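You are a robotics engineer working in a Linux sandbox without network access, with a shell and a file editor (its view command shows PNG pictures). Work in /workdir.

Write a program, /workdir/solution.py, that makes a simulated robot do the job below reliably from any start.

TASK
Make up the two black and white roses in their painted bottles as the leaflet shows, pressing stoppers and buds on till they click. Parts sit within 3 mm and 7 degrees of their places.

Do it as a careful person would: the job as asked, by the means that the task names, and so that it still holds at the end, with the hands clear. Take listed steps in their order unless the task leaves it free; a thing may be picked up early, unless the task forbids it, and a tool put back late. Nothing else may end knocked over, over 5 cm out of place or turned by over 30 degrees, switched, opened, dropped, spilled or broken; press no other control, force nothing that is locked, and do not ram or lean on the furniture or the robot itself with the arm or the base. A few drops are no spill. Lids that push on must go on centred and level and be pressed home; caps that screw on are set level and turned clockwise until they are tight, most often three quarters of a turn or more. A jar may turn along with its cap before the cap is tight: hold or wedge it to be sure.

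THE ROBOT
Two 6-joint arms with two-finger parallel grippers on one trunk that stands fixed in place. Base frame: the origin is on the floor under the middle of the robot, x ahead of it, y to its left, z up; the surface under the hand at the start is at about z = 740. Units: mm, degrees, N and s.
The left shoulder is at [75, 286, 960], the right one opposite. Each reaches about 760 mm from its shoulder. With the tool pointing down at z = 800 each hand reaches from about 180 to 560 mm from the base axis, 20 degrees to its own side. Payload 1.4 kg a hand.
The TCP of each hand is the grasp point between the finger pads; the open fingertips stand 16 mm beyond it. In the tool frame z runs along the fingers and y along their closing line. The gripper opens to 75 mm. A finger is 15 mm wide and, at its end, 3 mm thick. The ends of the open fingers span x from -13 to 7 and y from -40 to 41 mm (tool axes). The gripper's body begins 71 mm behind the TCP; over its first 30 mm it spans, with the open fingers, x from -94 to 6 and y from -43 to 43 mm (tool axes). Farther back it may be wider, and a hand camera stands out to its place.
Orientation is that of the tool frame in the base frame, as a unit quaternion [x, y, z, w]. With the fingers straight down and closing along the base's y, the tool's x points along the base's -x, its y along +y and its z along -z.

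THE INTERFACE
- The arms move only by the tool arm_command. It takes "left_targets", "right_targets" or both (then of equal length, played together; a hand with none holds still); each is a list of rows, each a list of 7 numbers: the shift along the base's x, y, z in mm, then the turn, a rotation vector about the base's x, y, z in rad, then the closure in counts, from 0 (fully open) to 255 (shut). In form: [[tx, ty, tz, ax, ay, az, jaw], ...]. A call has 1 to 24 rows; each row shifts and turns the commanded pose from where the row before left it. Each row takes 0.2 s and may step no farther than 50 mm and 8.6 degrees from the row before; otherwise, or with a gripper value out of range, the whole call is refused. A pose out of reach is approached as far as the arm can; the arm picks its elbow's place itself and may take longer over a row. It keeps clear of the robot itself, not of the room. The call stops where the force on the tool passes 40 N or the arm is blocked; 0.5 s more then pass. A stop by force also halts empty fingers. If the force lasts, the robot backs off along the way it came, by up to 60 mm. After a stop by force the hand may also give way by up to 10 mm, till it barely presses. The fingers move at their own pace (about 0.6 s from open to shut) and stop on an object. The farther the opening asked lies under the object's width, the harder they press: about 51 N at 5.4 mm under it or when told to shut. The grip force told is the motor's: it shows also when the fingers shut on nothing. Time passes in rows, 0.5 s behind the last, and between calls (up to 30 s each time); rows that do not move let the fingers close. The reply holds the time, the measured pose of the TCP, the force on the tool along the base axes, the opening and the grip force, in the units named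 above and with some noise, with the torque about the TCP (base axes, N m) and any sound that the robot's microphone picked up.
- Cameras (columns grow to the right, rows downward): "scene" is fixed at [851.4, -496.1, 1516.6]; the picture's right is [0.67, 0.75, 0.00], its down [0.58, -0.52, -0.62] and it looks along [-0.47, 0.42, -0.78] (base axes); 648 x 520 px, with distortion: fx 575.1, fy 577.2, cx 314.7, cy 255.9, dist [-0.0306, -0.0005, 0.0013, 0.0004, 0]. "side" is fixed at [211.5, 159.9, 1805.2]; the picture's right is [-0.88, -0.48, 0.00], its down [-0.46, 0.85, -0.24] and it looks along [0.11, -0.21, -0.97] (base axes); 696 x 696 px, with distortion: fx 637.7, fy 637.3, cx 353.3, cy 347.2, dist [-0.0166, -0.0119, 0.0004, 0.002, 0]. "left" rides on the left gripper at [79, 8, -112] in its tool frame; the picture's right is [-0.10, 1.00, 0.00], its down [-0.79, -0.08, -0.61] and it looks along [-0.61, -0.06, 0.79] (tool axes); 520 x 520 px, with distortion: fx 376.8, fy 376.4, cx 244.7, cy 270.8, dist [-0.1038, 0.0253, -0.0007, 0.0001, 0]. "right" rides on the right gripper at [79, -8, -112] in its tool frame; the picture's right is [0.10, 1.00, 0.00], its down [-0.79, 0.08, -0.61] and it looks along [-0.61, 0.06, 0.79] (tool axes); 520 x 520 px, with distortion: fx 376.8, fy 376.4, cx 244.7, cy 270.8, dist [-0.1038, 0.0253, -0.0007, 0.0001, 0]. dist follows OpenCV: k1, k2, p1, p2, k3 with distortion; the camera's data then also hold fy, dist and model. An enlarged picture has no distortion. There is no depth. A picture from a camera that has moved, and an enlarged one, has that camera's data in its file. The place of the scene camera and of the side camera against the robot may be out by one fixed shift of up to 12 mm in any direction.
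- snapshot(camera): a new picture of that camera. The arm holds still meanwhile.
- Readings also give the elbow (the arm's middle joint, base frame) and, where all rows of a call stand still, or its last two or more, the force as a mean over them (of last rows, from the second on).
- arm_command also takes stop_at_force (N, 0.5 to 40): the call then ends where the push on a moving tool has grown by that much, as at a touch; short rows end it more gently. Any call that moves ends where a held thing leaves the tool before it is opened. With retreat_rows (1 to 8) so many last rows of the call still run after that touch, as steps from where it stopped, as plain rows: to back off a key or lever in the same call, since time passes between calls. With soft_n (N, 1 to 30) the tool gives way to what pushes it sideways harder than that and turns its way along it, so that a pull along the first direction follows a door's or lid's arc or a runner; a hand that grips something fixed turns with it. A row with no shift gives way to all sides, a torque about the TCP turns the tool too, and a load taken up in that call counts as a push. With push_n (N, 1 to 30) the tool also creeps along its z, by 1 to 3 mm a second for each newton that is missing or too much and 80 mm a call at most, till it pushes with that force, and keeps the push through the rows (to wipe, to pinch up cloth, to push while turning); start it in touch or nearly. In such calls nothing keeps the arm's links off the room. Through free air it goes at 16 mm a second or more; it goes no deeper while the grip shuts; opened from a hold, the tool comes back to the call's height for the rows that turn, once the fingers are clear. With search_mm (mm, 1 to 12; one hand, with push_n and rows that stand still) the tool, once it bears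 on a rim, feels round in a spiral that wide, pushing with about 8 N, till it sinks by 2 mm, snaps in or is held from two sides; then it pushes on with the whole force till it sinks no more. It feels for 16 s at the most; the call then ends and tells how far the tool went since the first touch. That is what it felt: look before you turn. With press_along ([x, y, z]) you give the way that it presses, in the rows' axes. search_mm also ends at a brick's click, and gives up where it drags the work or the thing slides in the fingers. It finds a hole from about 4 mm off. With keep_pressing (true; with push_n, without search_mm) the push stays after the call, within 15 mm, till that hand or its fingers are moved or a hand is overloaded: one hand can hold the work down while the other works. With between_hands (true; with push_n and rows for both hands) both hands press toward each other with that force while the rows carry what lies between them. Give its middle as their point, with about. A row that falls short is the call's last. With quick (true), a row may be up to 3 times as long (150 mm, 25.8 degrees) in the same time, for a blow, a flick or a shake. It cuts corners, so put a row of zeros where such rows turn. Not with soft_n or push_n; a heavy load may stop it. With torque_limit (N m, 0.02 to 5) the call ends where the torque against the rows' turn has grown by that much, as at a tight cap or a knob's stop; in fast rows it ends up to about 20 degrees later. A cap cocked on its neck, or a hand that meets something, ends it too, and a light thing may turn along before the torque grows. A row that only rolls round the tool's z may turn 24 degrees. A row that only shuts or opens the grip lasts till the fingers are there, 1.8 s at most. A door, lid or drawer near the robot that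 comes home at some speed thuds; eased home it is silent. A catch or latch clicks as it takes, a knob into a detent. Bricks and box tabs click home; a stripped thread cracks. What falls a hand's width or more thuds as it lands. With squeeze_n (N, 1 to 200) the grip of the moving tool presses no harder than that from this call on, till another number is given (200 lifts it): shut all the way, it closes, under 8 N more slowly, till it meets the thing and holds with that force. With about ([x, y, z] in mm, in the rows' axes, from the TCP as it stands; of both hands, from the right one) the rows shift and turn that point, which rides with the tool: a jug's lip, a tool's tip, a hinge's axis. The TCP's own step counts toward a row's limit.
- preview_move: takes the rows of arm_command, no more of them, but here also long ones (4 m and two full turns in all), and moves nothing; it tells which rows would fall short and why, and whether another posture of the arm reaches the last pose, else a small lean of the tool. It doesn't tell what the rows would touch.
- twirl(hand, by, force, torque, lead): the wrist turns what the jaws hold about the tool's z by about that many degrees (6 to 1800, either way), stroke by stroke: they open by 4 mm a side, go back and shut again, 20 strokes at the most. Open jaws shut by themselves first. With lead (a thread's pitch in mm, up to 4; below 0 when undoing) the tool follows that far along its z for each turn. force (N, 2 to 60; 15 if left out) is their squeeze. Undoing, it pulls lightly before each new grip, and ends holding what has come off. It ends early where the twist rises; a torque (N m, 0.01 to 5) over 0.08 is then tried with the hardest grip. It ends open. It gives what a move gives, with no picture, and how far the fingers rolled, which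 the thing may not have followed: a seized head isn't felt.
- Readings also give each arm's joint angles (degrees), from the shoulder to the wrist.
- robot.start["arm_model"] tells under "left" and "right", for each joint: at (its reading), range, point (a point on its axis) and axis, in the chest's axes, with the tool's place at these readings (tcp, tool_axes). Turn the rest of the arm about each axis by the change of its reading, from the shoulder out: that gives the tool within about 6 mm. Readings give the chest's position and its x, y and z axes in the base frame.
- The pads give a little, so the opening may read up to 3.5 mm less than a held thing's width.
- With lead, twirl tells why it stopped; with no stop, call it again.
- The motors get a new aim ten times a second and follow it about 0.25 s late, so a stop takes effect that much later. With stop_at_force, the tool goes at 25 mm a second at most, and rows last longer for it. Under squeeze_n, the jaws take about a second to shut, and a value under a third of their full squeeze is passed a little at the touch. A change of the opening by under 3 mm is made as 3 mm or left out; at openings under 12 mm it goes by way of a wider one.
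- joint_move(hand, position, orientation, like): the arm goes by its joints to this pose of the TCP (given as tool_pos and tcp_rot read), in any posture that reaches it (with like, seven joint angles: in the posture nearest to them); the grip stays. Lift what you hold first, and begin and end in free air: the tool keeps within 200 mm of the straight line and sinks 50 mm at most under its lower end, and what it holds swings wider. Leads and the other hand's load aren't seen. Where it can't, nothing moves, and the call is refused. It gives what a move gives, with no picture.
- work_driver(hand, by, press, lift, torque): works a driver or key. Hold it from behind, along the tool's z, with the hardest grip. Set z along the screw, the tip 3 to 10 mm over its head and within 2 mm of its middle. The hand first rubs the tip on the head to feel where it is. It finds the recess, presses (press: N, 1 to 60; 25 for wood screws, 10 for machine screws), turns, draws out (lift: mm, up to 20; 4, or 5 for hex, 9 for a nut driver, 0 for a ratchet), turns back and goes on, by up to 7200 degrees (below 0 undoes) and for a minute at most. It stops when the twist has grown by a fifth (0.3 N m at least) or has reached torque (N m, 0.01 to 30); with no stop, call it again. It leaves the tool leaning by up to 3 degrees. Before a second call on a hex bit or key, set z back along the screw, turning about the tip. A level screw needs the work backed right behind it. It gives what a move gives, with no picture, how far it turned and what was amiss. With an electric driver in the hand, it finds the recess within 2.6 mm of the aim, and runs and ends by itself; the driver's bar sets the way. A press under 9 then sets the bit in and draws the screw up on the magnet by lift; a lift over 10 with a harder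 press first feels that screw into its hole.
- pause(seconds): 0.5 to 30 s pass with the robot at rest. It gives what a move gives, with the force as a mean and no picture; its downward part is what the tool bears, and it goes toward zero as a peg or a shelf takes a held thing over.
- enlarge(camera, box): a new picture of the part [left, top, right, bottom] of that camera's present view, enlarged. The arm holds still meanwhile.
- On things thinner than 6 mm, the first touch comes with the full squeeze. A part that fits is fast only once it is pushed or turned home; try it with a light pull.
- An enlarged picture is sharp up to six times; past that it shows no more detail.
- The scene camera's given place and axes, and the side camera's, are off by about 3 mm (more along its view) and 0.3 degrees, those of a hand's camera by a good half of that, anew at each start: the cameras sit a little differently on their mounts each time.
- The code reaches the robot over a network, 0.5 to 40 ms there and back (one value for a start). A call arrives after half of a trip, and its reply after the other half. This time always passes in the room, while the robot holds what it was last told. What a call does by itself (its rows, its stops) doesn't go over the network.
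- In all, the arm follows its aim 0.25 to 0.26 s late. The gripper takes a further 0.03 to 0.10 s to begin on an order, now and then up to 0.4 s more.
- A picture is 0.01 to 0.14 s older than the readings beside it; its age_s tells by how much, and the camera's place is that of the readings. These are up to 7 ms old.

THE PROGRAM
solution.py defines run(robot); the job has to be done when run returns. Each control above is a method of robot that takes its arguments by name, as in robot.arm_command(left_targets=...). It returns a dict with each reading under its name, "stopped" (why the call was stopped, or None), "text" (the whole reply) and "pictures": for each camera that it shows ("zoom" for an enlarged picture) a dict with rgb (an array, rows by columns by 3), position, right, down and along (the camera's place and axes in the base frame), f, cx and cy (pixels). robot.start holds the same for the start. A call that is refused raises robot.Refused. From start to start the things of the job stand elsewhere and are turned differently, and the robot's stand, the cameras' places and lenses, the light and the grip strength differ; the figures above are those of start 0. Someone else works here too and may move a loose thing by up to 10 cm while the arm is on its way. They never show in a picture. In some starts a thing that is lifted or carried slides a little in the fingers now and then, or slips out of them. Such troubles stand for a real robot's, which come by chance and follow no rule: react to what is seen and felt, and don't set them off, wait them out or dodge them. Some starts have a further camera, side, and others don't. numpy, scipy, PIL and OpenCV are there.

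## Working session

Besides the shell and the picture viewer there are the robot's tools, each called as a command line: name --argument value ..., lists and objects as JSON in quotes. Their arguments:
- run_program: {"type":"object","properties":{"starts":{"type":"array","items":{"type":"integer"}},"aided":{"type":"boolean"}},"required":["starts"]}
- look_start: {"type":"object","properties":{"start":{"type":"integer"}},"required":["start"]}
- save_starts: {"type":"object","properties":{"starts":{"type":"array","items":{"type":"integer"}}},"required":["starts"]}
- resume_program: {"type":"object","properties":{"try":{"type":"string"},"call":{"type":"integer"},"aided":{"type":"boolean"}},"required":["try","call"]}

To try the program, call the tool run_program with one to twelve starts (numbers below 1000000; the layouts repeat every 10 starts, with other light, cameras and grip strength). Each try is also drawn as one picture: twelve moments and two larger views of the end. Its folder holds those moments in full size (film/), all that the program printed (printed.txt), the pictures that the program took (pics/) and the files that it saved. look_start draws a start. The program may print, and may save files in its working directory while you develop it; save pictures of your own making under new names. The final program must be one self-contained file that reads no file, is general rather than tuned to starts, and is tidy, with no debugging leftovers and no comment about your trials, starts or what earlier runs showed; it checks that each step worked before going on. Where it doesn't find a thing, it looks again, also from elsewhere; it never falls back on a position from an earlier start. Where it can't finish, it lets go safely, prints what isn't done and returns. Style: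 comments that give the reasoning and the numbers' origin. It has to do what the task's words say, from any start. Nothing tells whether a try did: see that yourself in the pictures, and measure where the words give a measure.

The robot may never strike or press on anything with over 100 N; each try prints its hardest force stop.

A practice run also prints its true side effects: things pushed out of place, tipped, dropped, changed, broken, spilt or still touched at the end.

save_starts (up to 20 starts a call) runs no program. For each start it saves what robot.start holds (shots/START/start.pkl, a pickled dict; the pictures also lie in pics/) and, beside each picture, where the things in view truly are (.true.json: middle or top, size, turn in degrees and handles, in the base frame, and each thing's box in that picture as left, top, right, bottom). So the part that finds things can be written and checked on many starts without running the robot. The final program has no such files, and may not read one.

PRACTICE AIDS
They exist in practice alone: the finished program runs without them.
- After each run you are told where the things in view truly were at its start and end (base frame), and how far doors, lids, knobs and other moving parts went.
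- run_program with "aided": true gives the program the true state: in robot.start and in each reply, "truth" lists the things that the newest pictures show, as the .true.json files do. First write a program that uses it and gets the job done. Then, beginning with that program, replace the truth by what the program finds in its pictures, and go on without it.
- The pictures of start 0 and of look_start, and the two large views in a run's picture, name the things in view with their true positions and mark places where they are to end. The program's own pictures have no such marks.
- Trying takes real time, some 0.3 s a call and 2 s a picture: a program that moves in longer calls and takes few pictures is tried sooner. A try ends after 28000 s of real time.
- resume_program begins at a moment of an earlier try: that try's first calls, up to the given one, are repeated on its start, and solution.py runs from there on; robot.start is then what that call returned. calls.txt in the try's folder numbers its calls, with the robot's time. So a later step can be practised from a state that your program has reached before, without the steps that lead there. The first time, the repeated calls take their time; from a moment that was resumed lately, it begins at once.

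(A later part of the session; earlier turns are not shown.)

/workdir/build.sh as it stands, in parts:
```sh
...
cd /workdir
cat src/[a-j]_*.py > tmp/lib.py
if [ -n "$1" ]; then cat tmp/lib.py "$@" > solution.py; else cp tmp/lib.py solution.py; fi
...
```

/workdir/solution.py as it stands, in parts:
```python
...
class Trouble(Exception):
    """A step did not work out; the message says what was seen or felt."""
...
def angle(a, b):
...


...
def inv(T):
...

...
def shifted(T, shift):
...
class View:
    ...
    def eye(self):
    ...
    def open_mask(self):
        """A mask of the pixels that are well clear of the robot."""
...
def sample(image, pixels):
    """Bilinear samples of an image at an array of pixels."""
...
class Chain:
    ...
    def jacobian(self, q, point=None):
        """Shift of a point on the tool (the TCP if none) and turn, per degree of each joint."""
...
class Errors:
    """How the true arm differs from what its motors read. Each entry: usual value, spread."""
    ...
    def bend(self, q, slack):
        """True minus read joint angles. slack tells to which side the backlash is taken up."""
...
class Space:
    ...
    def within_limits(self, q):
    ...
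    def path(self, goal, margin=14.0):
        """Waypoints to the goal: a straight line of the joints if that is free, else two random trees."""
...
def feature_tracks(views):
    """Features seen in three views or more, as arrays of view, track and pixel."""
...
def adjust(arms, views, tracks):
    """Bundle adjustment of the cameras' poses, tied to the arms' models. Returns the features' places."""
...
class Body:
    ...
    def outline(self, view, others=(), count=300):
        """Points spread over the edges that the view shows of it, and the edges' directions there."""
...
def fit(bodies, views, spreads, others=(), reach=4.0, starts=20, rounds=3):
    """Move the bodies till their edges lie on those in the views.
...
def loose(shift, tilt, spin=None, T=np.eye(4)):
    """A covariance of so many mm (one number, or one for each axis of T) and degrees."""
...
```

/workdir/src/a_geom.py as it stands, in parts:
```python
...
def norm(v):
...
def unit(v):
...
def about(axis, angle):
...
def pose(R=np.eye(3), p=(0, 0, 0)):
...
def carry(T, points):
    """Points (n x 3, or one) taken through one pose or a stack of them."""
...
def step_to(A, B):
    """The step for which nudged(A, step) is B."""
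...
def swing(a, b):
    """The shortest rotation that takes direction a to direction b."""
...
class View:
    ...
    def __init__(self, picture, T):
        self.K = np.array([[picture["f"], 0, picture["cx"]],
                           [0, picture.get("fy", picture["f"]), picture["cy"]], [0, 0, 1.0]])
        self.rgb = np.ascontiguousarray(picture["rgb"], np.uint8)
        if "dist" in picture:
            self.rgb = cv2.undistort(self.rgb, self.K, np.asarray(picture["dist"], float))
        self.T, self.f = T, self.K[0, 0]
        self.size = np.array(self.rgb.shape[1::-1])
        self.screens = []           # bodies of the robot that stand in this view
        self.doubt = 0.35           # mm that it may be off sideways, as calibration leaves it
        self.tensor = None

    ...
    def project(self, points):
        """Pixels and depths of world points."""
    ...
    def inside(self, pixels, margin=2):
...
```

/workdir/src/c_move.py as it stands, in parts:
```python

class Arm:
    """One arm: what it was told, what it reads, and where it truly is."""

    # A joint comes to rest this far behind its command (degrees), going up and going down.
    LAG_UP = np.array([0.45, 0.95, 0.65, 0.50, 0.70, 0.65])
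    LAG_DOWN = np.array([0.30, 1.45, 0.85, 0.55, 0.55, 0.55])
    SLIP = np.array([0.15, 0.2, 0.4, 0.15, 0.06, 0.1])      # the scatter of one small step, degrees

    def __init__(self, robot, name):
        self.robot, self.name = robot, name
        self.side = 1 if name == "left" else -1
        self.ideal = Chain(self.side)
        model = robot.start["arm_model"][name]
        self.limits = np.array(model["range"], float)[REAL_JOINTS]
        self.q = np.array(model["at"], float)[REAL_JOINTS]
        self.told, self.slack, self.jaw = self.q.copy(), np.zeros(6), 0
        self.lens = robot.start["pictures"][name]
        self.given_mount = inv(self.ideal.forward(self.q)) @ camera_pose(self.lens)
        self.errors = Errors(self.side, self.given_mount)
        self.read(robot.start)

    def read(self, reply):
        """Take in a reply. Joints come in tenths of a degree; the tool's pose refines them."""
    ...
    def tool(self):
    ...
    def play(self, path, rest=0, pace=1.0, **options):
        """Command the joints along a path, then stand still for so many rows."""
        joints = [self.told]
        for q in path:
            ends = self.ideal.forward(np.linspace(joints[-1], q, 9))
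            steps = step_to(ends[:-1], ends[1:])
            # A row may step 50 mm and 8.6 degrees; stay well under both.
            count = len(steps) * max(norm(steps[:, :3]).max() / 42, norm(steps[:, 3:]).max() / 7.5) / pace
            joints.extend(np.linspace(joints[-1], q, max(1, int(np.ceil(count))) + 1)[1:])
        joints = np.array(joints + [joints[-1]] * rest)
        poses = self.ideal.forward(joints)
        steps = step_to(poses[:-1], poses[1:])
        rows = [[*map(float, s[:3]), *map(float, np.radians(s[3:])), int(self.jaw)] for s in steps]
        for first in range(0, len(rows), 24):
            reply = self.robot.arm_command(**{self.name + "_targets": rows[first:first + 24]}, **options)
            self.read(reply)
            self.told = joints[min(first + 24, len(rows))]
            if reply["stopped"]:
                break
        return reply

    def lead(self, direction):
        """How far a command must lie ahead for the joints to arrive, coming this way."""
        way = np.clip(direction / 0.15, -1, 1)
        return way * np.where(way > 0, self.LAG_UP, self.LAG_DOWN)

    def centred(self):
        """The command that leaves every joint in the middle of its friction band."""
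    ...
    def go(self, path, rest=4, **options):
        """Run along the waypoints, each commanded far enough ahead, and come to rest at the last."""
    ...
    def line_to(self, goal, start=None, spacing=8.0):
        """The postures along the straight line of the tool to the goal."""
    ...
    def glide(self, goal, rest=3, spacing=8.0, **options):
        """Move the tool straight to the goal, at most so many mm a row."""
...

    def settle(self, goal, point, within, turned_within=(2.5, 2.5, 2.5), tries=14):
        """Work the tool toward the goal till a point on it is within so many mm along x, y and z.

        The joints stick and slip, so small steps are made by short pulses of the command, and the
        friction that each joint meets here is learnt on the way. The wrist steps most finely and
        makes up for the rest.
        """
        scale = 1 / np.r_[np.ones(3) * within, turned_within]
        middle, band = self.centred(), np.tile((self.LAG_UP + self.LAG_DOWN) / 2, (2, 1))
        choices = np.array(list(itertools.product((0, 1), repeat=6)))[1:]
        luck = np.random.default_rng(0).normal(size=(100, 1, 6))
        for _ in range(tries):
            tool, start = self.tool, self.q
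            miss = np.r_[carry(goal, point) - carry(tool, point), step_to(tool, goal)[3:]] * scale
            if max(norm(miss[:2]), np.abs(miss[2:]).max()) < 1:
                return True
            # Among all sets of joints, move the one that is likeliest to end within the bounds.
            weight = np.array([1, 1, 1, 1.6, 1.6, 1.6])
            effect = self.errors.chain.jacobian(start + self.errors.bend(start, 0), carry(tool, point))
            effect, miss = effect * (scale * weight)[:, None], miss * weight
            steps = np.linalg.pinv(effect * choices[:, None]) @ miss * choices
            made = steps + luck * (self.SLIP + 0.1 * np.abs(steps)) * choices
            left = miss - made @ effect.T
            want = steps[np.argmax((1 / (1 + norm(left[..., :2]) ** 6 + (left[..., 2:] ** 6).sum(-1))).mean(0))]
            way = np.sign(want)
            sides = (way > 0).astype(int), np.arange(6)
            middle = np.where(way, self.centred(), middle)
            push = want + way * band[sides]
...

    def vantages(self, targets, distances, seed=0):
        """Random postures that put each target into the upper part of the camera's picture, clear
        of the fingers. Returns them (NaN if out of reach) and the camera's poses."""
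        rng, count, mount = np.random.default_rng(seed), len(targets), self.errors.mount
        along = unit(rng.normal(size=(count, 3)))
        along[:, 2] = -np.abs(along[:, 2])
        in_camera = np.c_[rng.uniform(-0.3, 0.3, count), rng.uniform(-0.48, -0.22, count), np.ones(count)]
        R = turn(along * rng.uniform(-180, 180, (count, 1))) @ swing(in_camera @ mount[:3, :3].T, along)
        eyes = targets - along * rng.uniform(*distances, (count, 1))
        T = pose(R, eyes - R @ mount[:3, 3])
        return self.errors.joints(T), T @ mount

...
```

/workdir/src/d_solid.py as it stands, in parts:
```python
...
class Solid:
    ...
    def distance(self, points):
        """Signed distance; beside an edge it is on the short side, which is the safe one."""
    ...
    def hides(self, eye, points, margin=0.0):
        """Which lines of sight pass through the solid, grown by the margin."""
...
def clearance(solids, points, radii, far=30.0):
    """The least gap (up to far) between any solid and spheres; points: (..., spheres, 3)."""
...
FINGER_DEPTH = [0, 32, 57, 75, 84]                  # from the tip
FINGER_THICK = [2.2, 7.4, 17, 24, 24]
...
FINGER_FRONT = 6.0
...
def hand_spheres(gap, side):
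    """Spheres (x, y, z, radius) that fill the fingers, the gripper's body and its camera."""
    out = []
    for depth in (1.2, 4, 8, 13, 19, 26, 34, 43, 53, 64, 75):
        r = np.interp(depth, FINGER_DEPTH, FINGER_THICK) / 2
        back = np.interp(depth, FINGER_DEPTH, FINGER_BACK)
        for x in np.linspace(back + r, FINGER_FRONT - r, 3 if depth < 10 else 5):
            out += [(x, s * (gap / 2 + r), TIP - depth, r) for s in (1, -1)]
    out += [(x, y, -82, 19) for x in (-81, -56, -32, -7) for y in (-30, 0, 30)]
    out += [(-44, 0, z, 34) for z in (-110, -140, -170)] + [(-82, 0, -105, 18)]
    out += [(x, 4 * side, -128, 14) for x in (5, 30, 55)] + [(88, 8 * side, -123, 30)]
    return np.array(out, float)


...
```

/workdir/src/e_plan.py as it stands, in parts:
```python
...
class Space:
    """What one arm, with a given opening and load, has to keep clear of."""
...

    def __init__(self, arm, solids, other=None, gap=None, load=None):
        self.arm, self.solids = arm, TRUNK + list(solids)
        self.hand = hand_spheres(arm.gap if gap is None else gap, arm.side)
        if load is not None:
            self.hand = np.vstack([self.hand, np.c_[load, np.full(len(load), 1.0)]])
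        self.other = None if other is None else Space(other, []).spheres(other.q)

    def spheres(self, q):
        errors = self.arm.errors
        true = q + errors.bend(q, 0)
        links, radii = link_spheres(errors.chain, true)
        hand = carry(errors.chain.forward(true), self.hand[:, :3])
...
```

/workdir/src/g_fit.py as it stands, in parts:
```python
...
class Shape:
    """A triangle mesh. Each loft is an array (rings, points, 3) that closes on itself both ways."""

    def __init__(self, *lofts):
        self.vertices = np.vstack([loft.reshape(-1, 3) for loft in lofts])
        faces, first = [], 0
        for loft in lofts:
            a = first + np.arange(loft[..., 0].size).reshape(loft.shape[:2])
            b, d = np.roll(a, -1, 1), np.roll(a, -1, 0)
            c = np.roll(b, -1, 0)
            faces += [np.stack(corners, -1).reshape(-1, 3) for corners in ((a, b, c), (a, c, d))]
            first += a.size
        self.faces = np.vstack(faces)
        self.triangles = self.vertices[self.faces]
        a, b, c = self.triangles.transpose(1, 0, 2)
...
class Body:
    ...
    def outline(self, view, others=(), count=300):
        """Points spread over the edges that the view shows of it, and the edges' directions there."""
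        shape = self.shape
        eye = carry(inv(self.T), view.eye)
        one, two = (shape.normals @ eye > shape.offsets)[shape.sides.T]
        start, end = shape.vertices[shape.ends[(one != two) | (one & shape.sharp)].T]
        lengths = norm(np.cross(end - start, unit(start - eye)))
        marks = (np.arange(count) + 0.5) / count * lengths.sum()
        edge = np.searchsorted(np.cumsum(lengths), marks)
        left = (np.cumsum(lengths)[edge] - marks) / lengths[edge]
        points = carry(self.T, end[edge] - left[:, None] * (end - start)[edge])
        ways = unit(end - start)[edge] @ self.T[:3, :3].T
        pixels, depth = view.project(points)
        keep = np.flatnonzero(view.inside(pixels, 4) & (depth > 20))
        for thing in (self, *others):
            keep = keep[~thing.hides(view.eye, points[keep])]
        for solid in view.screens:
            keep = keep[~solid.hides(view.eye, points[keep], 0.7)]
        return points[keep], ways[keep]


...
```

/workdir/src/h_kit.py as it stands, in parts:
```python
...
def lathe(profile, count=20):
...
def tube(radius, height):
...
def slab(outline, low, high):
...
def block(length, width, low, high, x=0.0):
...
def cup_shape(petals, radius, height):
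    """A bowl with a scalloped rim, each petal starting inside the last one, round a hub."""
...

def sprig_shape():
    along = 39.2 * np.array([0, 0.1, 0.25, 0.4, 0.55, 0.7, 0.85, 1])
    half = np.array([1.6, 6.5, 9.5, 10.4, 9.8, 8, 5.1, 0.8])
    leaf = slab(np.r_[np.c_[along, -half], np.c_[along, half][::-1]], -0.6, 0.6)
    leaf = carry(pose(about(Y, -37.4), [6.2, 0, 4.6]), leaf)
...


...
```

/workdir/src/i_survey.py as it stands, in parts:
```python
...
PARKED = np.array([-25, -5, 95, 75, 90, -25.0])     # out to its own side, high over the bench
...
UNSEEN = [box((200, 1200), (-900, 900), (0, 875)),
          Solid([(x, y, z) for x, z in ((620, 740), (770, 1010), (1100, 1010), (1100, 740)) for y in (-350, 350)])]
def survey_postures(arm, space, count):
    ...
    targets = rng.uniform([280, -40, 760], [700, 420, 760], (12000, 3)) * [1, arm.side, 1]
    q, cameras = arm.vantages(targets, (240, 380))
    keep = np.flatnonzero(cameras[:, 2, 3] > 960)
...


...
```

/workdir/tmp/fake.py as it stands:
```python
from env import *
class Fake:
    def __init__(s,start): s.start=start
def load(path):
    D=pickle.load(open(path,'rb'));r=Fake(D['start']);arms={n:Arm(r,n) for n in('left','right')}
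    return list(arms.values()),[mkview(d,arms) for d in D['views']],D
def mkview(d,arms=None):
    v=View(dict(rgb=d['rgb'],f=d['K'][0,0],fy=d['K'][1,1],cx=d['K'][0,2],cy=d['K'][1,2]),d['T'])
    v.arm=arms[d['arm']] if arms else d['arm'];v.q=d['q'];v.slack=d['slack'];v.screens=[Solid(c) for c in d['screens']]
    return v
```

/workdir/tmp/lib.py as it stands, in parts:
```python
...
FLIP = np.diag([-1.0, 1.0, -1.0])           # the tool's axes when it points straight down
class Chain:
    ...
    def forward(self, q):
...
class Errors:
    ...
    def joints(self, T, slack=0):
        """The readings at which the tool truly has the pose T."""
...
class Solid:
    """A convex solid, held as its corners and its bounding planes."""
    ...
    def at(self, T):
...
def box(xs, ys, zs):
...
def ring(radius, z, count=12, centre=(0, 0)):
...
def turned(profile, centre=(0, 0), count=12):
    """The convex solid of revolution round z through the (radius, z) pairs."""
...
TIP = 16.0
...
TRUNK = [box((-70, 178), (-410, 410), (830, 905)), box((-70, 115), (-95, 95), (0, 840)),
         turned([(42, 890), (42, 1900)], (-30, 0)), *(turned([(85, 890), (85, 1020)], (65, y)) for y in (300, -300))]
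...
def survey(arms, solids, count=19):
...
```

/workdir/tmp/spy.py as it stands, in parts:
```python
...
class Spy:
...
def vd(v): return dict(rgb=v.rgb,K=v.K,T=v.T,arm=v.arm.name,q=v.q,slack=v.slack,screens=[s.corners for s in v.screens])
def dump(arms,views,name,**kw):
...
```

```bash
cd /workdir
python3 - <<'E'
p='src/c_move.py';s=open(p).read()
old=s[s.index("        for first in range(0, len(rows), 24):"):s.index("    def lead(")]
new='''        self.clicked = False
        for first in range(0, len(rows), 24):
            reply = self.robot.arm_command(**{self.name + "_targets": rows[first:first + 24]}, **options)
            self.read(reply)
            self.told = joints[min(first + 24, len(rows))]
            self.clicked |= "click" in reply["text"]
            if reply["stopped"] or "out of reach" in reply["text"]:
                self.take_up()
                return False
        return True

    def take_up(self):
        """A call that ends early leaves the command somewhere unknown. Set it to where the arm is."""
        self.told = self.centred()
        T = self.ideal.forward(self.told)
        try:
            self.read(self.robot.joint_move(hand=self.name, position=T[:3, 3].tolist(),
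                                            orientation=Rotation.from_matrix(T[:3, :3]).as_quat().tolist(),
                                            like=np.insert(self.told, 2, 0).tolist()))
        except self.robot.Refused:
            pass

    def set_gap(self, gap, rest=4, **options):
        self.jaw = int(round(255 * (1 - np.clip(gap, 0, OPEN) / OPEN)))
        self.play([], rest, **options)

'''
s=s.replace(old,new)
s=s.replace('''"""Command the joints along a path, then stand still for so many rows."""''','''"""Command the joints along a path, then stand still for so many rows. False if cut short."""''')
s=s.replace("def settle(self, goal, point, within, turned_within=(2.5, 2.5, 2.5), tries=14):","def settle(self, goal, point, within, turned_within=(2.5, 2.5, 2.5), way_on=Z, tries=14):")
s=s.replace('''        makes up for the rest.
        """
        scale = 1 / np.r_[np.ones(3) * within, turned_within]
''','''        makes up for the rest. A miss along way_on counts as a miss in height only.
        """
        scale = np.diag(1 / np.r_[np.ones(3) * within, turned_within])
        scale[:2, 2] = -scale[:2, :2] @ way_on[:2] / way_on[2]
''')
s=s.replace("miss = np.r_[carry(goal, point) - carry(tool, point), step_to(tool, goal)[3:]] * scale","miss = scale @ np.r_[carry(goal, point) - carry(tool, point), step_to(tool, goal)[3:]]")
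s=s.replace("effect, miss = effect * (scale * weight)[:, None], miss * weight","effect, miss = scale @ effect * weight[:, None], miss * weight")
s=s.replace("        self.told, self.slack, self.jaw = self.q.copy(), np.zeros(6), 0\n","        self.told, self.slack, self.jaw = self.q.copy(), np.zeros(6), 0\n        self.held, self.clicked = None, False\n")
s=s.replace("\n\nclass Arm:","\n\nOPEN = 75.0\n\n\nclass Arm:")
open(p,'w').write(s)

p='src/a_geom.py';s=open(p).read()
s=s.replace("self.doubt = 0.35 ","self.doubt = 0.8  ")
open(p,'w').write(s)

p='src/g_fit.py';s=open(p).read()
s=s.replace('''    """A triangle mesh. Each loft is an array (rings, points, 3) that closes on itself both ways."""

    def __init__(self, *lofts):
''','''    """A triangle mesh. Each loft is an array (rings, points, 3) that closes on itself both ways.
    Loops are further edges, drawn on its faces."""

    def __init__(self, *lofts, loops=()):
        self.lines = np.concatenate([np.zeros((2, 0, 3))] + [[loop, np.roll(loop, 1, 0)] for loop in loops], 1)
''')
s=s.replace('''        start, end = shape.vertices[shape.ends[(one != two) | (one & shape.sharp)].T]
        lengths = norm(np.cross(end - start, unit(start - eye)))
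''','''        start, end = np.concatenate([shape.vertices[shape.ends[(one != two) | (one & shape.sharp)].T], shape.lines], 1)
        along = start + np.linspace(0, 1, 7)[:, None, None] * (end - start)
        in_view = view.inside(view.project(carry(self.T, along))[0]).any(0)
        lengths = norm(np.cross(end - start, unit(start - eye))) * (in_view + 1e-6)
''')
open(p,'w').write(s)

p='src/e_plan.py';s=open(p).read()
s=s.replace("def __init__(self, arm, solids, other=None, gap=None, load=None):","def __init__(self, arm, solids, other=None, gap=None, load=None, others_way=()):")
s=s.replace('''        self.other = None if other is None else Space(other, []).spheres(other.q)
''','''        self.other = None
        if other is not None:
            postures = np.array([other.q, *others_way])
            centres, sizes = Space(other, []).spheres(postures)
            self.other = centres.reshape(-1, 3), np.tile(sizes, len(postures))
''')
open(p,'w').write(s)

p='src/h_kit.py';s=open(p).read()
s=s[:s.index("def sprig_shape():")]+'''def leaf_blades():
    along = 39.2 * np.array([0, 0.1, 0.25, 0.4, 0.55, 0.7, 0.85, 1])
    half = np.array([1.6, 6.5, 9.5, 10.4, 9.8, 8, 5.1, 0.8])
    blade = slab(np.r_[np.c_[along, -half], np.c_[along, half][::-1]], -0.6, 0.6)
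    blade = carry(pose(about(Y, -37.4), [6.2, 0, 4.6]), blade)
    return [blade, blade * [-1, -1, 1]]


class Kind:
    """What all parts of one sort have in common.

    hulls: convex solids round it; the fingers close on the first, across the part's axis.
    width: its size between the fingers.  heights: where along the axis they may take it, and
    bite: how far they reach past that place.  pitches: least, best and greatest lean of the tool
    against the axis, negative toward the camera's side.  sides: the step (degrees) between the
    directions from which it grips well.  period: after how many degrees it looks the same.
    rise: how much it adds to the stack on the stem.
    """

    def __init__(self, name, shape, hulls, width, heights, pitches, bite=5, sides=6, period=0, squeeze=12, rise=0):
        self.name, self.shape, self.hulls, self.width = name, shape, hulls, width
        self.heights, self.pitches, self.bite, self.sides = heights, pitches, bite, sides
        self.period, self.squeeze, self.rise = period, squeeze, rise
        self.length = shape.vertices[:, 2].max()

    def grasps(self, rng, count):
        """Random poses of the tool in the part's frame, and how far each is from the best kind."""
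        least, best, greatest = self.pitches
        pitch, height = rng.uniform(least, greatest, count), rng.uniform(*self.heights, count)
        R = about(Z, self.sides * rng.integers(360, size=count)) @ about(Y, pitch) @ FLIP
        return pose(R, height[:, None] * Z - (TIP - self.bite) * R[..., 2]), np.abs(pitch - best)


def bottle(name, shoulder, top, heights):
    wall = [(21.3, 0), (22.8, 2), *shoulder, (11.5, top - 6), (12.3, top - 5), (12.3, top)]
    shape = Shape(lathe([(0, 0), *wall, (9.05, top), (9.05, top - 25), (0, top - 25)], 24))
    hulls = [turned([(22.8, 0), *shoulder]), turned([(12.5, top - 25), (12.5, top)])]
    return Kind(name, shape, hulls, 45.4, heights, (-80, -25, 35), bite=12, squeeze=40)


def cup(name, petals, radius, height):
    hull = turned([(6.6, 0), (0.7 * radius, 0.25 * height), (radius, 0.8 * height), (radius, height)])
    return Kind(name, cup_shape(petals, radius, height), [hull], 2 * radius - 1, (height - 4.5, height - 3.5),
                (-75, -20, 35), sides=36 if petals % 2 else 6, period=360 // petals, squeeze=9, rise=6)


BORE, CORK, CAP_TOP, ROD_TOP = 3.55, 12.0, 25.8, 115.2
BASE_HEIGHT, SOCKET_DEPTH, SLOT_DEPTH = 28.0, 18.0, 15.0
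SOCKETS, SLOT = [(8, 52), (8, -52)], (-33, 0)

BASE = Kind("base", Shape(block(90, 190, 0, BASE_HEIGHT),
                          loops=[block(4.6, 51, 0, BASE_HEIGHT, SLOT[0])[2],
                                 *(ring(23.2, BASE_HEIGHT, 24, middle) for middle in SOCKETS)]),
            [box((-45, 45), (-95, 95), (0, BASE_HEIGHT))], 90, None, None)
PLATE = Kind("name plate", Shape(block(50, 3.8, 0, 40)), [box((-25, 25), (-2, 2), (0, 40))],
             3.8, (33, 35), (-30, -15, 20), bite=10, sides=180, period=180, squeeze=30)
TALL_BOTTLE = bottle("bottle", [(22.8, 65), (20.8, 73), (16.7, 81), (12.7, 89), (11.5, 97)], 114.8, (45, 58))
SHORT_BOTTLE = bottle("bottle", [(22.8, 48.4), (22.5, 56.4), (18.5, 64.4), (13.2, 72.4), (11.55, 80.4)], 94.8, (40, 48))
STEM = Kind("stopper stem", Shape(lathe([(0, 0), (8, 0), (9, 2), (9, CORK), (12.6, CORK), (12.6, CAP_TOP - 0.8), (11.8, CAP_TOP),
                                         (2.95, CAP_TOP), (2.95, ROD_TOP - 1.3), (1.9, ROD_TOP), (0, ROD_TOP)])),
            [turned([(12.6, CORK), (12.6, CAP_TOP)]), turned([(3, CAP_TOP), (3, ROD_TOP)], count=6)],
            25.2, (21, 22), (-60, -45, 30), bite=4, squeeze=200)
SPRIG = Kind("leaf sprig", Shape(tube(6.6, 20), *leaf_blades()),
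             [turned([(6.6, 0), (6.6, 20)], count=8), *(Solid(blade.reshape(-1, 3)) for blade in leaf_blades())],
             13.2, (14.5, 16.5), (-55, -28, 20), sides=180, period=180, rise=20)
SLEEVE = Kind("sleeve", Shape(tube(6.25, 28)), [turned([(6.25, 0), (6.25, 28)], count=8)],
              12.5, (17, 21), (-80, -25, 35), rise=28)
CALYX = Kind("calyx", Shape(lathe([(BORE, 0), (6.57, 0), (7.9, 2.8), (11.6, 8), (11.6, 10), (BORE, 10)], 10)),
             [turned([(6.6, 0), (11.6, 8), (11.6, 10)], count=10)],
             22.1, (8.5, 9.5), (-75, -15, 35), bite=4, sides=36, period=36, rise=10)
LARGE_CUP, MEDIUM_CUP, SMALL_CUP = cup("large cup", 5, 28.25, 27), cup("medium cup", 5, 21.85, 27), cup("small cup", 4, 15.4, 24.6)
BUD = Kind("bud", Shape(lathe([(3.2, 13), (3.2, 0), (6.6, 0), (8, 3), (8, 21), (6, 26), (0, 26), (0, 13)])),
           [turned([(8, 0), (8, 26)], count=8)], 16, (18, 20), (-85, -50, 35), bite=4, squeeze=25)


class Part(Body):
    """One thing of the job. T is None till it has been found."""

    def __init__(self, kind, colour, T=None):
        super().__init__(kind.shape, T)
        self.kind, self.colour = kind, colour
        self.grip = None            # its pose in the tool's frame while it is held
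        self.host, self.seat = None, None       # what it goes on, and its pose there
        self.done = False

    def __str__(self):
        return self.colour + " " + self.kind.name

    def solids(self):
        return [hull.at(self.T) for hull in self.kind.hulls]
'''
open(p,'w').write(s)
E
cat > src/j_bench.py <<'E'


# --------------------------------------------------------------------------------------
# The bench: the furniture and the parts.
# --------------------------------------------------------------------------------------

TABLE_TOP, BOARD_TOP = 740.0, 749.0
# The board and what is fixed on it, in the frame of the marble base, as measured in pictures.
BOARD = box((-143, 150), (-360, 360), (-30, 0))
PEGS = [(x, side * y) for side in (1, -1) for x, y in ((5, 160), (-86, 160), (5, 240), (-86, 240), (96, 320), (5, 320), (-86, 320))]
PLATE_HOLDER, STEM_HOLDERS = (120, 0), {"black": (100, 240), "white": (100, -240)}
FITTINGS = [BOARD, box((108, 132), (-35, 35), (0, 17.7)),
            *(box((x - 17, x + 17), (y - 17, y + 17), (0, 14.4)) for x, y in STEM_HOLDERS.values()),
            *(turned([(4, 0), (4, 12)], peg, 6) for peg in PEGS)]


class Bench:
    def __init__(self):
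        self.base = Part(BASE, "marble")
        self.fixed = [box((200, 1300), (-900, 900), (600, TABLE_TOP))]
        self.parts = []             # in the leaflet's order
        self.add(PLATE, "black", self.base, pose(about(Z, 90), [*SLOT, BASE_HEIGHT - SLOT_DEPTH]))
        bottles = [self.add(kind, colour, self.base, pose(p=[*socket, BASE_HEIGHT - SOCKET_DEPTH]))
                   for kind, colour, socket in zip((TALL_BOTTLE, SHORT_BOTTLE), ("pink", "blue"), SOCKETS)]
        stems = [self.add(STEM, colour, host, pose(p=(host.kind.length - CORK) * Z))
                 for colour, host in zip(("black", "white"), bottles)]
        height = CAP_TOP
        for kind, *colours in ((SPRIG, "green", "green"), (SLEEVE, "green", "green"), (CALYX, "lime", "lime"),
                               (LARGE_CUP, "white", "black"), (MEDIUM_CUP, "black", "white"),
                               (SMALL_CUP, "white", "black"), (BUD, "black", "white")):
            for colour, stem in zip(colours, stems):
                self.add(kind, colour, stem, pose(about(Z, 90), height * Z))
            height += kind.rise

    def add(self, kind, colour, host, seat):
        part = Part(kind, colour)
        part.host, part.seat = host, seat
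        self.parts.append(part)
        return part

    def standing(self, without=()):
        """All parts whose place is known and that no hand holds."""
        return [part for part in [self.base, *self.parts] if part.T is not None and part.grip is None and part not in without]

    def solids(self, without=()):
        return self.fixed + [solid.at(self.base.T) for solid in FITTINGS] + \
            [solid for part in self.standing(without) for solid in part.solids()]

    def place_of(self, part):
        """The pose that a part is to have: along its host's axis, and turned as the base is."""
        host = part.host.T
        return pose(swing(self.base.T[:3, 2], host[:3, 2]) @ self.base.T[:3, :3], host[:3, 3]) @ part.seat

    def travel(self, part):
        """How far it goes from the mouth of its hole, or the tip of the stem, to its place."""
        return part.host.kind.length - part.seat[2, 3]
E
sed -i 's/src\/\[a-j\]_/src\/[a-p]_/' build.sh; ./build.sh; cd tmp; python3 -c "
from fake import *
b=Bench();print([(str(p),round(b.travel(p),1)) for p in b.parts])"
```

```text
[('black name plate', np.float64(15.0)), ('pink bottle', np.float64(18.0)), ('blue bottle', np.float64(18.0)), ('black stopper stem', np.float64(12.0)), ('white stopper stem', np.float64(12.0)), ('green leaf sprig', np.float64(89.4)), ('green leaf sprig', np.float64(89.4)), ('green sleeve', np.float64(69.4)), ('green sleeve', np.float64(69.4)), ('lime calyx', np.float64(41.4)), ('lime calyx', np.float64(41.4)), ('white large cup', np.float64(31.4)), ('black large cup', np.float64(31.4)), ('black medium cup', np.float64(25.4)), ('white medium cup', np.float64(25.4)), ('white small cup', np.float64(19.4)), ('black small cup', np.float64(19.4)), ('black bud', np.float64(13.4)), ('white bud',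 np.float64(13.4))]
```

```bash
cd /workdir && python3 - <<'E'
p='src/d_solid.py';s=open(p).read()
s=s.replace("        r = np.interp(depth, FINGER_DEPTH, FINGER_THICK) / 2\n","        r = np.interp(depth, FINGER_DEPTH, FINGER_THICK) / 2 + 0.02 * depth\n")
s=s.replace("np.linspace(back + r, FINGER_FRONT - r, 3 if","np.linspace(back + 0.8 * r, FINGER_FRONT - 0.8 * r, 3 if")
open(p,'w').write(s)
p='src/h_kit.py';s=open(p).read()
s=s.replace('''        self.length = shape.vertices[:, 2].max()
''','''        self.length = shape.vertices[:, 2].max()
        # A few dozen points, well spread over its skin, stand for it when it is carried.
        start, end = shape.vertices[shape.ends.T]
        points = np.vstack([start + share * (end - start) for share in (0, 0.3, 0.7)])
        self.skin = points[:1]
        while len(self.skin) < 36:
            self.skin = np.vstack([self.skin, points[norm(points[:, None] - self.skin).min(1).argmax()]])
''')
open(p,'w').write(s)
E
cat > src/m_work.py <<'E'


# --------------------------------------------------------------------------------------
# The work: looking, taking a part and putting it in its place.
# --------------------------------------------------------------------------------------

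HOVER = 14.0        # mm over its hole or the stem's tip at which a part is first looked at
POISE = 2.5         # and at which it is finally lined up
LET_GO = 6.0        # mm by which the fingers open to let go


class Plan:
    """How one arm takes a part and sets it down: tool poses, the opening to come with, and how
    far above its place the part must be let go for the fingers to stay clear."""

    def __init__(self, arm, grasp, opening, back, place, drop):
        self.arm, self.grasp, self.opening, self.back, self.place, self.drop = arm, grasp, opening, back, place, drop


def backed(T, distance):
    return shifted(T, -distance * T[..., :3, 2])


class Job:
    def __init__(self, robot):
        self.arms = [Arm(robot, "left"), Arm(robot, "right")]
        self.bench = Bench()
        self.rng = np.random.default_rng(0)

    def other(self, arm):
        return self.arms[arm is self.arms[0]]

    def space(self, arm, without=(), others_way=()):
        other, solids = self.other(arm), self.bench.solids(without)
        if other.held:
            solids += [hull.at(other.tool @ other.held.grip) for hull in other.held.kind.hulls]
        load = carry(arm.held.grip, arm.held.kind.skin) if arm.held else None
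        return Space(arm, solids, other, load=load, others_way=others_way)

    def move(self, arm, q, rest=4):
        for margin in (14, 25, 25):
            if arm.go(self.space(arm).path(q, margin), rest):
                return
        raise Trouble("the %s arm is stopped on its way" % arm.name)

    def park(self, arm):
        if np.abs(arm.q - PARKED).max() > 4:
            self.move(arm, PARKED, 0)

    def look(self, arm, point=None, width=None):
        view = arm.look(point, width)
        view.screens += self.other(arm).solids()
        return view

    def watch(self, arm, points, rate, ignore=(), others_way=()):
        """Take a hand to where its camera sees the points. rate gives a cost to each direction
        from which it might look."""
        middle, other = points.mean(0), self.other(arm)
        q, cameras = arm.vantages(np.tile(middle, (8000, 1)), (180, 380), self.rng)
        space = self.space(arm, others_way=others_way)
        valid = space.within_limits(q)
        q, eyes = q[valid], cameras[valid, :3, 3]
        costs = rate(unit(eyes - middle)) + 0.07 * norm(eyes - middle) + 0.04 * np.abs(q - arm.q).max(1)
        order = np.argsort(costs)[:1200]
        order = order[space.gaps(q[order]) > 16][:40]
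        screens = self.bench.solids(ignore) + other.solids()
        centres, radii = Space(other, []).spheres(other.q)
        for i in order:
            hidden = np.any([solid.hides(eyes[i], points, 1.0) for solid in screens if solid.distance(middle) > 1], 0)
            offsets = centres[radii > 13] - eyes[i]
            in_line = norm(np.cross(offsets, unit(middle - eyes[i]))) < radii[radii > 13]
            costs[i] += 80 * hidden.mean() + 80 * (in_line & (norm(offsets) < norm(middle - eyes[i]))).any()
        for i in sorted(order, key=costs.__getitem__)[:4]:
            try:
                return self.move(arm, q[i])
            except Trouble:
                continue
        raise Trouble("the %s hand finds no place to look from" % arm.name)

    # ---- choosing a grip ----

    def plan(self, part):
        """The best of many random grips that let one arm both take the part and set it down."""
        kind, count = part.kind, 5000
        grasps, costs = kind.grasps(self.rng, count)
        spins = self.rng.choice([0, 180], count) if kind.period == 180 else self.rng.uniform(0, 360, count)
        places = self.bench.place_of(part) @ pose(about(Z, spins)) @ grasps
        picks, travel = part.T @ grasps, self.bench.travel(part)
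        heights = np.r_[0.5:12:2, np.linspace(13, max(travel, 13) + HOVER, 2 + int(travel / 12))]
        solids = self.bench.solids([part])
        floors = [solid for solid in solids if solid.high[2] < BOARD_TOP + 3]
        things = [solid for solid in solids if solid not in floors]
        options = []
        for arm in self.arms:
            def gaps(poses, solids, gap):
                q = arm.errors.joints(poses)
                return Space(arm, solids, gap=gap).gaps(q.reshape(-1, 6), 12.0).reshape(q.shape[:-1])

            ends = arm.errors.joints(np.stack([picks, places, shifted(places, (travel + HOVER) * Z)]))
            valid = np.flatnonzero(Space(arm, []).within_limits(ends).all(0))
            # Room at the joints' ends is wanted for corrections, and a bent elbow moves more finely.
            room = np.minimum(ends - np.maximum(arm.limits[:, 0], [-180, -40, 45, -180, 0, -180]),
                              arm.limits[:, 1] - ends).min(2)
            cost = 0.4 * costs + (np.maximum(18 - room, 0) * [[0.7], [1.5], [1.5]]).sum(0) + 0.1 * angle(picks[:, :3, 2], -Z)
            for spare, tested in ((16, 150), (9, 600)):
                rows = valid[np.argsort(cost[valid])][:tested]
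                opening = min(kind.width + spare, OPEN)
                hand = hand_spheres(kind.width + 0.1, arm.side)
                rows = rows[clearance(kind.hulls[1:], carry(grasps[rows], hand[:, :3]), hand[:, 3]) > 1]
                hand = hand_spheres(opening, arm.side)
                rows = rows[clearance(kind.hulls[:1], carry(grasps[rows], hand[:, :3]), hand[:, 3]) > 2]
                rows = rows[gaps(picks[rows], floors, opening) > 1.5]
                way_in = np.stack([backed(picks[rows], d) for d in (0, 8, 20, 45)] + [shifted(picks[rows], 35 * Z)])
                taking = gaps(way_in, things, opening).min(0)
                rows, taking = rows[taking > 1], taking[taking > 1]
                clear = gaps(shifted(places[rows], heights[:, None, None] * Z), solids, kind.width + LET_GO) > 1
                lowest = np.argmax(np.logical_and.accumulate(clear[::-1])[::-1], 0)
                drops = heights[lowest]
                released = shifted(places[rows], drops[:, None] * Z)
                leaving = gaps(np.stack([backed(released, d) for d in (8, 20, 45)]), solids, kind.width + LET_GO).min(0)
                good = clear[-1] & (drops < min(travel - 5, 12)) & (leaving > 0.5)
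                totals = cost[rows] + 40 / taking + 1.2 * drops + (16 - spare)
                options += [(total, arm, row, opening, drop) for total, row, drop in zip(totals[good], rows[good], drops[good])]
                if good.sum() > 10:
                    break
        for _, arm, row, opening, drop in sorted(options, key=lambda option: option[0]):
            backs = np.array([45, 60, 80, 100, 125])
            way = arm.errors.joints(backed(picks[row], backs[:, None]))
            free = Space(arm, self.bench.solids(), gap=opening).gaps(way)
            if (free > 10).any() and free[:np.argmax(free > 10) + 1].min() > 1:
                return Plan(arm, grasps[row], opening, backs[np.argmax(free > 10)], places[row], drop)
        raise Trouble("no grip reaches the %s" % part)

    # ---- taking ----

    def take(self, part, plan):
        arm, kind = plan.arm, part.kind
        self.park(self.other(arm))
        arm.jaw = int(round(255 * (1 - plan.opening / OPEN)))
        self.move(arm, arm.errors.joints(backed(part.T @ plan.grasp, plan.back)))
        before = part.T
        view = self.look(arm, part.middle, 2 * kind.shape.radius + 25)
        fit([part], [view], [loose([2, 2, 0.7], 2, 4)], self.bench.standing([part]), reach=5)
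        note("pre-grasp", part, view, support=part.support, moved=step_to(before, part.T))
        grasp = part.T @ plan.grasp
        arm.glide(backed(grasp, 4), 1)
        arm.settle(grasp, 10 * Z, 1.2, tries=5)
        note("at grasp", miss=step_to(arm.tool, grasp))
        arm.set_gap(0, 8, squeeze_n=kind.squeeze)
        note("shut", gap=arm.gap, grip=arm.grip)
        if not kind.width - 5 < arm.gap < kind.width + 3:
            raise Trouble("the fingers did not close on the %s" % part)
        arm.held, part.grip = part, inv(arm.tool) @ part.T
        part.grip[1, 3] -= carry(part.grip, np.mean(kind.heights) * Z)[1]       # the fingers centre it
        arm.glide(shifted(arm.tool, 35 * Z), 0)
        note("lifted", gap=arm.gap, grip=arm.grip)

    # ---- putting in place ----

    def mouth_pose(self, part):
        """The pose nearest to its present one in which the part's foot is just at its hole's mouth."""
        place = self.bench.place_of(part)
        R = swing(part.T[:3, 2], place[:3, 2]) @ part.T[:3, :3]
        if part.kind.period == 180:
            R = place[:3, :3] @ about(Z, 0 if R[:, 0] @ place[:3, 0] > 0 else 180)
        return pose(R, carry(place, self.bench.travel(part) * Z))

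    def measure(self, arm, part, first):
        """Find a held part and its host against each other, in both hands' pictures."""
        part.T, host = arm.tool @ part.grip, part.host
        mouth = self.mouth_pose(part)[:3, 3]
        top = carry(part.T, min(part.kind.length, 45) * Z)
        width = max(norm(top - mouth) + 22, np.ptp(part.shape.vertices[:, 0]) + 16)
        views = [self.look(looker, (top + mouth) / 2 - 5 * Z, width) for looker in (arm, self.other(arm))]
        # Between flat pads a part can slide, and swing about the closing line, more than anything else.
        axes = block_diag(*[arm.tool[:3, :3]] * 2)
        sizes = np.array([2.5, 1, 2.5, 3, 6, 3]) if first else np.array([0.8, 0.5, 0.8, 0.8, 1.5, 0.8])
        spreads = [axes @ np.diag(sizes ** 2) @ axes.T,
                   loose(1.0, 0.15, 0.3) if host.kind is BASE else loose([1.5, 1.5, 1], 0.8, 0.01)]
        before = part.T, host.T
        fit([part, host], views, spreads, self.bench.standing([host]), reach=6 if first else 3, starts=30)
        part.grip = inv(arm.tool) @ part.T
        note("measure", part, *views, support=[part.support, host.support], seen=[part.seen, host.seen],
             moved=step_to(before[0], part.T), host=step_to(before[1], host.T), off=step_to(self.mouth_pose(part), part.T))

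    def bring(self, arm, part, plan):
        """Carry the part over its place, with the other hand looking on from the side."""
        travel = self.bench.travel(part)
        self.move(arm, arm.errors.joints(shifted(plan.place, (travel + HOVER) * Z)))
        part.T = arm.tool @ part.grip
        mouth = self.mouth_pose(part)[:3, 3]
        own = unit((carry(arm.tool @ arm.errors.mount, 0 * Z) - mouth) * [1, 1, 0])
        slope = 35 if part.host.kind is BASE else 15

        def rate(ways):
            return 60 * (unit(ways * [1, 1, 0]) @ own) ** 2 + 0.4 * np.abs(90 - angle(ways, Z) - slope)

        points = mouth + np.outer([1.5, 8, HOVER, HOVER + 6], Z)
        way_down = arm.line_to(plan.place, spacing=35)
        self.watch(self.other(arm), points, rate, [part.host], way_down)

    def enter(self, arm, part):
        """Line the part up just over the mouth and dip it in."""
        within, turned_within = (0.25, (1, 1, 0.4)) if part.kind is PLATE else (0.6, (1.3, 1.3, 2.5))
        for attempt in range(6):
            self.measure(arm, part, attempt == 0)
            mouth = self.mouth_pose(part)
            # The shoulder joint alone makes the dip, for then no other joint can stick or jump.
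            down = arm.errors.chain.jacobian(arm.q + arm.errors.bend(arm.q, 0), mouth[:3, 3])[:3, 1]
            miss = step_to(mouth, part.T)
            if miss[2] < POISE + 1.5 and norm(miss[:3] - down * miss[2] / down[2]) < 1.5 * within \
                    and (np.abs(miss[3:]) < 1.5 * np.array(turned_within)).all():
                break
            goal = shifted(mouth, POISE * down / down[2]) @ inv(part.grip)
            if norm(step_to(arm.tool, goal)[:3]) > 4:
                arm.glide(shifted(goal, 1.5 * Z), 1)
            ok = arm.settle(goal, part.grip[:3, 3], (within, within, 1.0), turned_within, down)
            arm.play([], 2)
            note("settled", ok=ok, miss=step_to(arm.tool @ part.grip, goal @ part.grip))
        else:
            raise Trouble("the %s would not line up" % part)
        dip = np.eye(6)[1] * (miss[2] + 4) / -down[2]
        arm.play([arm.centred() + share * dip + np.eye(6)[1] * 1.2 for share in (0, 0.35, 0.7, 1)], 3)
        note("dipped", force=arm.force, off=step_to(mouth, arm.tool @ part.grip))
        self.measure(arm, part, False)
        depth = -step_to(self.mouth_pose(part), part.T)[2]
        return depth > 1.5

    def let_go(self, arm):
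        part = arm.held
        arm.set_gap(arm.gap + LET_GO + 1, 4)
        part.T, part.grip, arm.held = arm.tool @ part.grip, None, None

    def install(self, part):
        plan = self.plan(part)
        arm = plan.arm
        note("plan", arm=arm.name, pitch=np.degrees(np.arcsin(plan.grasp[2, 0])), opening=plan.opening, back=plan.back, drop=plan.drop,
             q=arm.errors.joints(plan.place))
        self.take(part, plan)
        self.bring(arm, part, plan)
        for _ in range(3):
            if self.enter(arm, part):
                break
            arm.glide(shifted(arm.tool, 6 * Z))
        else:
            raise Trouble("the %s would not go in" % part)
        seat = shifted(self.mouth_pose(part), -self.bench.travel(part) * part.host.T[:3, 2])
        arm.glide(shifted(seat, plan.drop * Z) @ inv(part.grip), spacing=5)
        note("down", force=arm.force, off=step_to(seat, arm.tool @ part.grip), click=arm.clicked)
        if part.kind in (STEM,):
            self.press(arm)
        self.let_go(arm)
        arm.glide(backed(arm.tool, 45), 3)
        part.T, part.done = seat, True
        views = [self.look(looker, part.middle, 2 * part.shape.radius + 30) for looker in self.arms]
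        fit([part, part.host], views, [loose([1, 1, 3], 2, 3), loose(1, 0.5, 0.3)], self.bench.standing([part, part.host]), reach=5)
        note("placed", part, *views, support=[part.support, part.host.support], off=step_to(self.bench.place_of(part), part.T))

    def press(self, arm):
        start = arm.tool
        for depth in range(4, 44, 4):
            ok = arm.play([arm.errors.joints(shifted(start, -depth * Z))], 1)
            note("press", depth=depth, force=arm.force, moved=step_to(start, arm.tool), click=arm.clicked, ok=ok)
            if arm.clicked or not ok:
                break
        arm.play([arm.centred()], 2)
E
python3 - <<'E'
p='/workdir/src/c_move.py';s=open(p).read()
s=s.replace("def vantages(self, targets, distances, seed=0):","def vantages(self, targets, distances, rng):").replace("rng, count, mount = np.random.default_rng(seed), len(targets), self.errors.mount","count, mount = len(targets), self.errors.mount")
open(p,'w').write(s)
p='/workdir/src/i_survey.py';s=open(p).read()
s=s.replace("arm.vantages(targets, (240, 380))","arm.vantages(targets, (240, 380), rng)")
open(p,'w').write(s)
E
cat >> tmp/spy.py <<'E'
import io,os,sys,traceback,copy
NOTES=[];SPY=[None];SHOTS=[0]
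def overlay(view,bodies,others):
    im=(255*(view.rgb/255.)**.7).astype(np.uint8).copy()
    for b,c in zip(bodies,((255,0,0),(0,255,255))):
        if b is None or b.T is None: continue
        P,_=b.outline(view,[o for o in others if o is not b and o.T is not None],260)
        for x,y in view.project(P)[0]: cv2.circle(im,(int(x*16),int(y*16)),10,c,-1,16,4)
    return im
def note(tag,*things,**kw):
    t=time.process_time()
    views=[v for v in things if isinstance(v,View)];parts=[p for p in things if isinstance(p,Part)]
    s=SPY[0];line='%4d %6.1f %s %s '%(s.calls if s else 0,s.clock if s else 0,tag,' '.join(map(str,parts)))
    for k,v in kw.items():
        line+='%s=%s '%(k,v if isinstance(v,(str,bool,np.bool_)) or v is None else str(np.round(np.asarray(v,float),2 if k in('support','seen') else 1).tolist()).replace(' ',''))
    if views and s:
        os.makedirs('ov',exist_ok=True);SHOTS[0]+=1;line+='#%d'%SHOTS[0]
        b=[parts[0],parts[0].host] if parts else []
        ims=[cv2.resize(overlay(v,b,b),(520,520)) for v in views]
        cv2.imwrite('ov/%03d.jpg'%SHOTS[0],np.hstack(ims)[...,::-1])
        job=JOB[0]
        pickle.dump(dict(tag=tag,views=[vd(v) for v in views],part=job.bench.parts.index(parts[0]) if parts and parts[0] in job.bench.parts else None,
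            T=[p.T for p in [job.bench.base]+job.bench.parts],tools=[a.tool for a in job.arms]),open('ov/%03d.pkl'%SHOTS[0],'wb'))
    if s: open('log.txt','a').write(line+'\n')
    else: print(line)
JOB=[None]
class Pk(pickle.Pickler):
    def persistent_id(s,o):
        if isinstance(o,Spy): return 'robot'
        if isinstance(o,type) and globals().get(o.__name__) is o: return 'G'+o.__name__
        if isinstance(o,(Kind,Shape)):
            for n,v in globals().items():
                if v is o: return 'G'+n
                if isinstance(v,Kind) and v.shape is o: return 'S'+n
        if isinstance(o,View): return 'none'
class Up(pickle.Unpickler):
    def persistent_load(s,p): return SPY[0] if p=='robot' else None if p=='none' else globals()[p[1:]] if p[0]=='G' else globals()[p[1:]].shape
def checkpoint(job):
    os.makedirs('ck',exist_ok=True);Pk(open('ck/%d.pkl'%SPY[0].calls,'wb')).dump((job,SPY[0].calls));note('CHECKPOINT')
def restore(path):
    job,calls=Up(open(path,'rb')).load();JOB[0]=job
    if SPY[0]: SPY[0].calls=calls
    return job
E
cat > tmp/e9.py <<'E'
RESUME=None
GUESS={'pink bottle':[(518,114,806,0)],'blue bottle':[(566,-122,796,0)],'green leaf sprig':[(573,282,763,-83),(392,-133,763,-2)],'green sleeve':[(473,184,763,0),(364,-334,763,0)],
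 'lime calyx':[(370,119,754,60),(404,-281,754,30)],'white large cup':[(440,-195,762,143)],'black large cup':[(295,219,762,73)],'black medium cup':[(460,238,762,-129)],'white medium cup':[(643,-270,753,-178)],
 'white small cup':[(501,-407,752,24)],'black small cup':[(273,85,753,143)],'black name plate':[(545,-5,772,90)],'black stopper stem':[(525,235,809,0)],'white stopper stem':[(525,-245,809,0)],'black bud':[(483,329,757,0)],'white bud':[(292,-140,757,0)]}
def cheat(job,views,P):
    b=job.bench;b.base.T=pose(p=[425,-5,749])
    for v in views: v.doubt=.4
    near=lambda p,n:sorted([v for v in views if v.inside(v.project(p)[0],25) and sample(v.open_mask(),v.project(p[None])[0])[0]],key=lambda v:norm(v.eye-p))[:n]
    fit([b.base],near(b.base.middle,6),[loose([10,10,1],.2,2)],reach=14,starts=60,rounds=5)
    note('base',T=b.base.T[:3,3],support=b.base.support)
    W=b.base.T@inv(pose(p=[425,-5,749]))
    b.fixed+=[box((200,1200),(-900,-440),(0,800)),box((500,700),(360,900),(0,785)),Solid([(x,y,z) for x,z in((660,740),(810,1010),(1100,1010),(1100,740)) for y in(-250,250)])]
    G={k:list(v) for k,v in GUESS.items()}
    for p in b.parts:
        *c,yaw=G[str(p)].pop(0);c=carry(W,c);best=[]
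        Rs=[about(Z,a)@about(Y,90) for a in range(0,360,30)] if p.kind is BUD else [about(Z,yaw+a) for a in (range(0,p.kind.period,15) if 'cup' in str(p) else (0,90) if p.kind is SPRIG else (0,18) if p.kind is CALYX else (0,))]
        for R in Rs:
            p.T=pose(R,c-R@p.shape.middle);fit([p],near(c,4),[loose([3,3,1],8 if p.kind is BUD else .5,6)],reach=6);best.append((p.support,p.T))
        s,p.T=max(best,key=lambda t:t[0]);note('found',p,*near(c,2),support=s,off=p.middle-c)
def run(robot):
    robot=SPY[0]=Spy(robot)
    try:
        if RESUME: job=restore(RESUME)
        else:
            job=JOB[0]=Job(robot);views=survey(job.arms,UNSEEN);P=adjust(job.arms,views,feature_tracks(views))
            dump(job.arms,views,'survey.pkl',errs=[a.errors.values for a in job.arms],P=P)
            cheat(job,views,P);job.park(job.arms[1])
        for p in job.bench.parts:
            if not p.done:
                checkpoint(job);job.install(p)
    except Exception: traceback.print_exc(limit=-3)
    pickle.dump(robot.log,open('calls.pkl','wb'))
E
./build.sh tmp/spy.py tmp/e9.py && cat > tmp/t.py <<'E'
import os;os.environ['OPENBLAS_NUM_THREADS']='1'
exec(open('/workdir/solution.py').read())
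class Fake:
    def __init__(s,start): s.start=start
from fake import mkview
D=pickle.load(open('/workdir/runs/012_start6/survey.pkl','rb'));job=JOB[0]=Job(Fake(D['start']))
for a,e in zip(job.arms,D['errs']): a.errors=Errors(a.side,a.given_mount,e)
views=[mkview(d) for d in D['views']]
for v in views: v.T[2,3]+=3
t=time.time();cheat(job,views,0);print(time.time()-t)
for p in job.bench.parts:
    t=time.time()
    try:
        plan=job.plan(p);arm=plan.arm
        note("plan",p, arm=arm.name, pitch=np.degrees(np.arcsin(plan.grasp[2, 0])), opening=plan.opening, back=plan.back, drop=plan.drop,q=arm.errors.joints(plan.place).round(),t=time.time()-t)
    except Trouble as e: print(e)
    p.T=job.bench.place_of(p)
E
cd tmp; python3 t.py
```

```text
   0    0.0 base  T=[420.2,-4.6,748.9] support=0.73 
   0    0.0 found black name plate support=0.56 off=[0.2,-0.1,-0.4] 
   0    0.0 found pink bottle support=0.6 off=[1.0,0.3,0.3] 
   0    0.0 found blue bottle support=0.53 off=[0.9,-0.5,0.0] 
   0    0.0 found black stopper stem support=0.44 off=[1.3,2.4,-0.0] 
   0    0.0 found white stopper stem support=0.54 off=[0.2,-0.8,1.3] 
   0    0.0 found green leaf sprig support=0.41 off=[-1.6,-1.4,2.2] 
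   0    0.0 found green leaf sprig support=0.56 off=[-0.1,-0.5,0.2] 
   0    0.0 found green sleeve support=0.62 off=[0.4,0.9,-0.3] 
   0    0.0 found green sleeve support=0.6 off=[-0.5,-0.4,0.9] 
   0    0.0 found lime calyx support=0.74 off=[-0.0,0.5,0.1] 
   0    0.0 found lime calyx support=0.6 off=[-0.1,-0.4,0.4] 
   0    0.0 found white large cup support=0.45 off=[-0.6,-0.4,1.6] 
   0    0.0 found black large cup support=0.43 off=[-1.2,2.5,-0.3] 
   0    0.0 found black medium cup support=0.5 off=[-0.4,-1.8,2.1] 
   0    0.0 found white medium cup support=0.52 off=[0.8,-0.7,1.0] 
   0    0.0 found white small cup support=0.39 off=[1.2,-1.8,-0.2] 
   0    0.0 found black small cup support=0.34 off=[-2.8,0.7,-0.2] 
   0    0.0 found black bud support=0.61 off=[-0.3,-1.8,1.4] 
   0    0.0 found white bud support=0.49 off=[2.0,-2.1,2.2] 
4.775360345840454Traceback (most recent call last):
  File "/workdir/tmp/t.py", line 14, in <module>
    plan=job.plan(p);arm=plan.arm
  File "<string>", line 1338, in plan
NameError: name 'OPEN' is not defined
```

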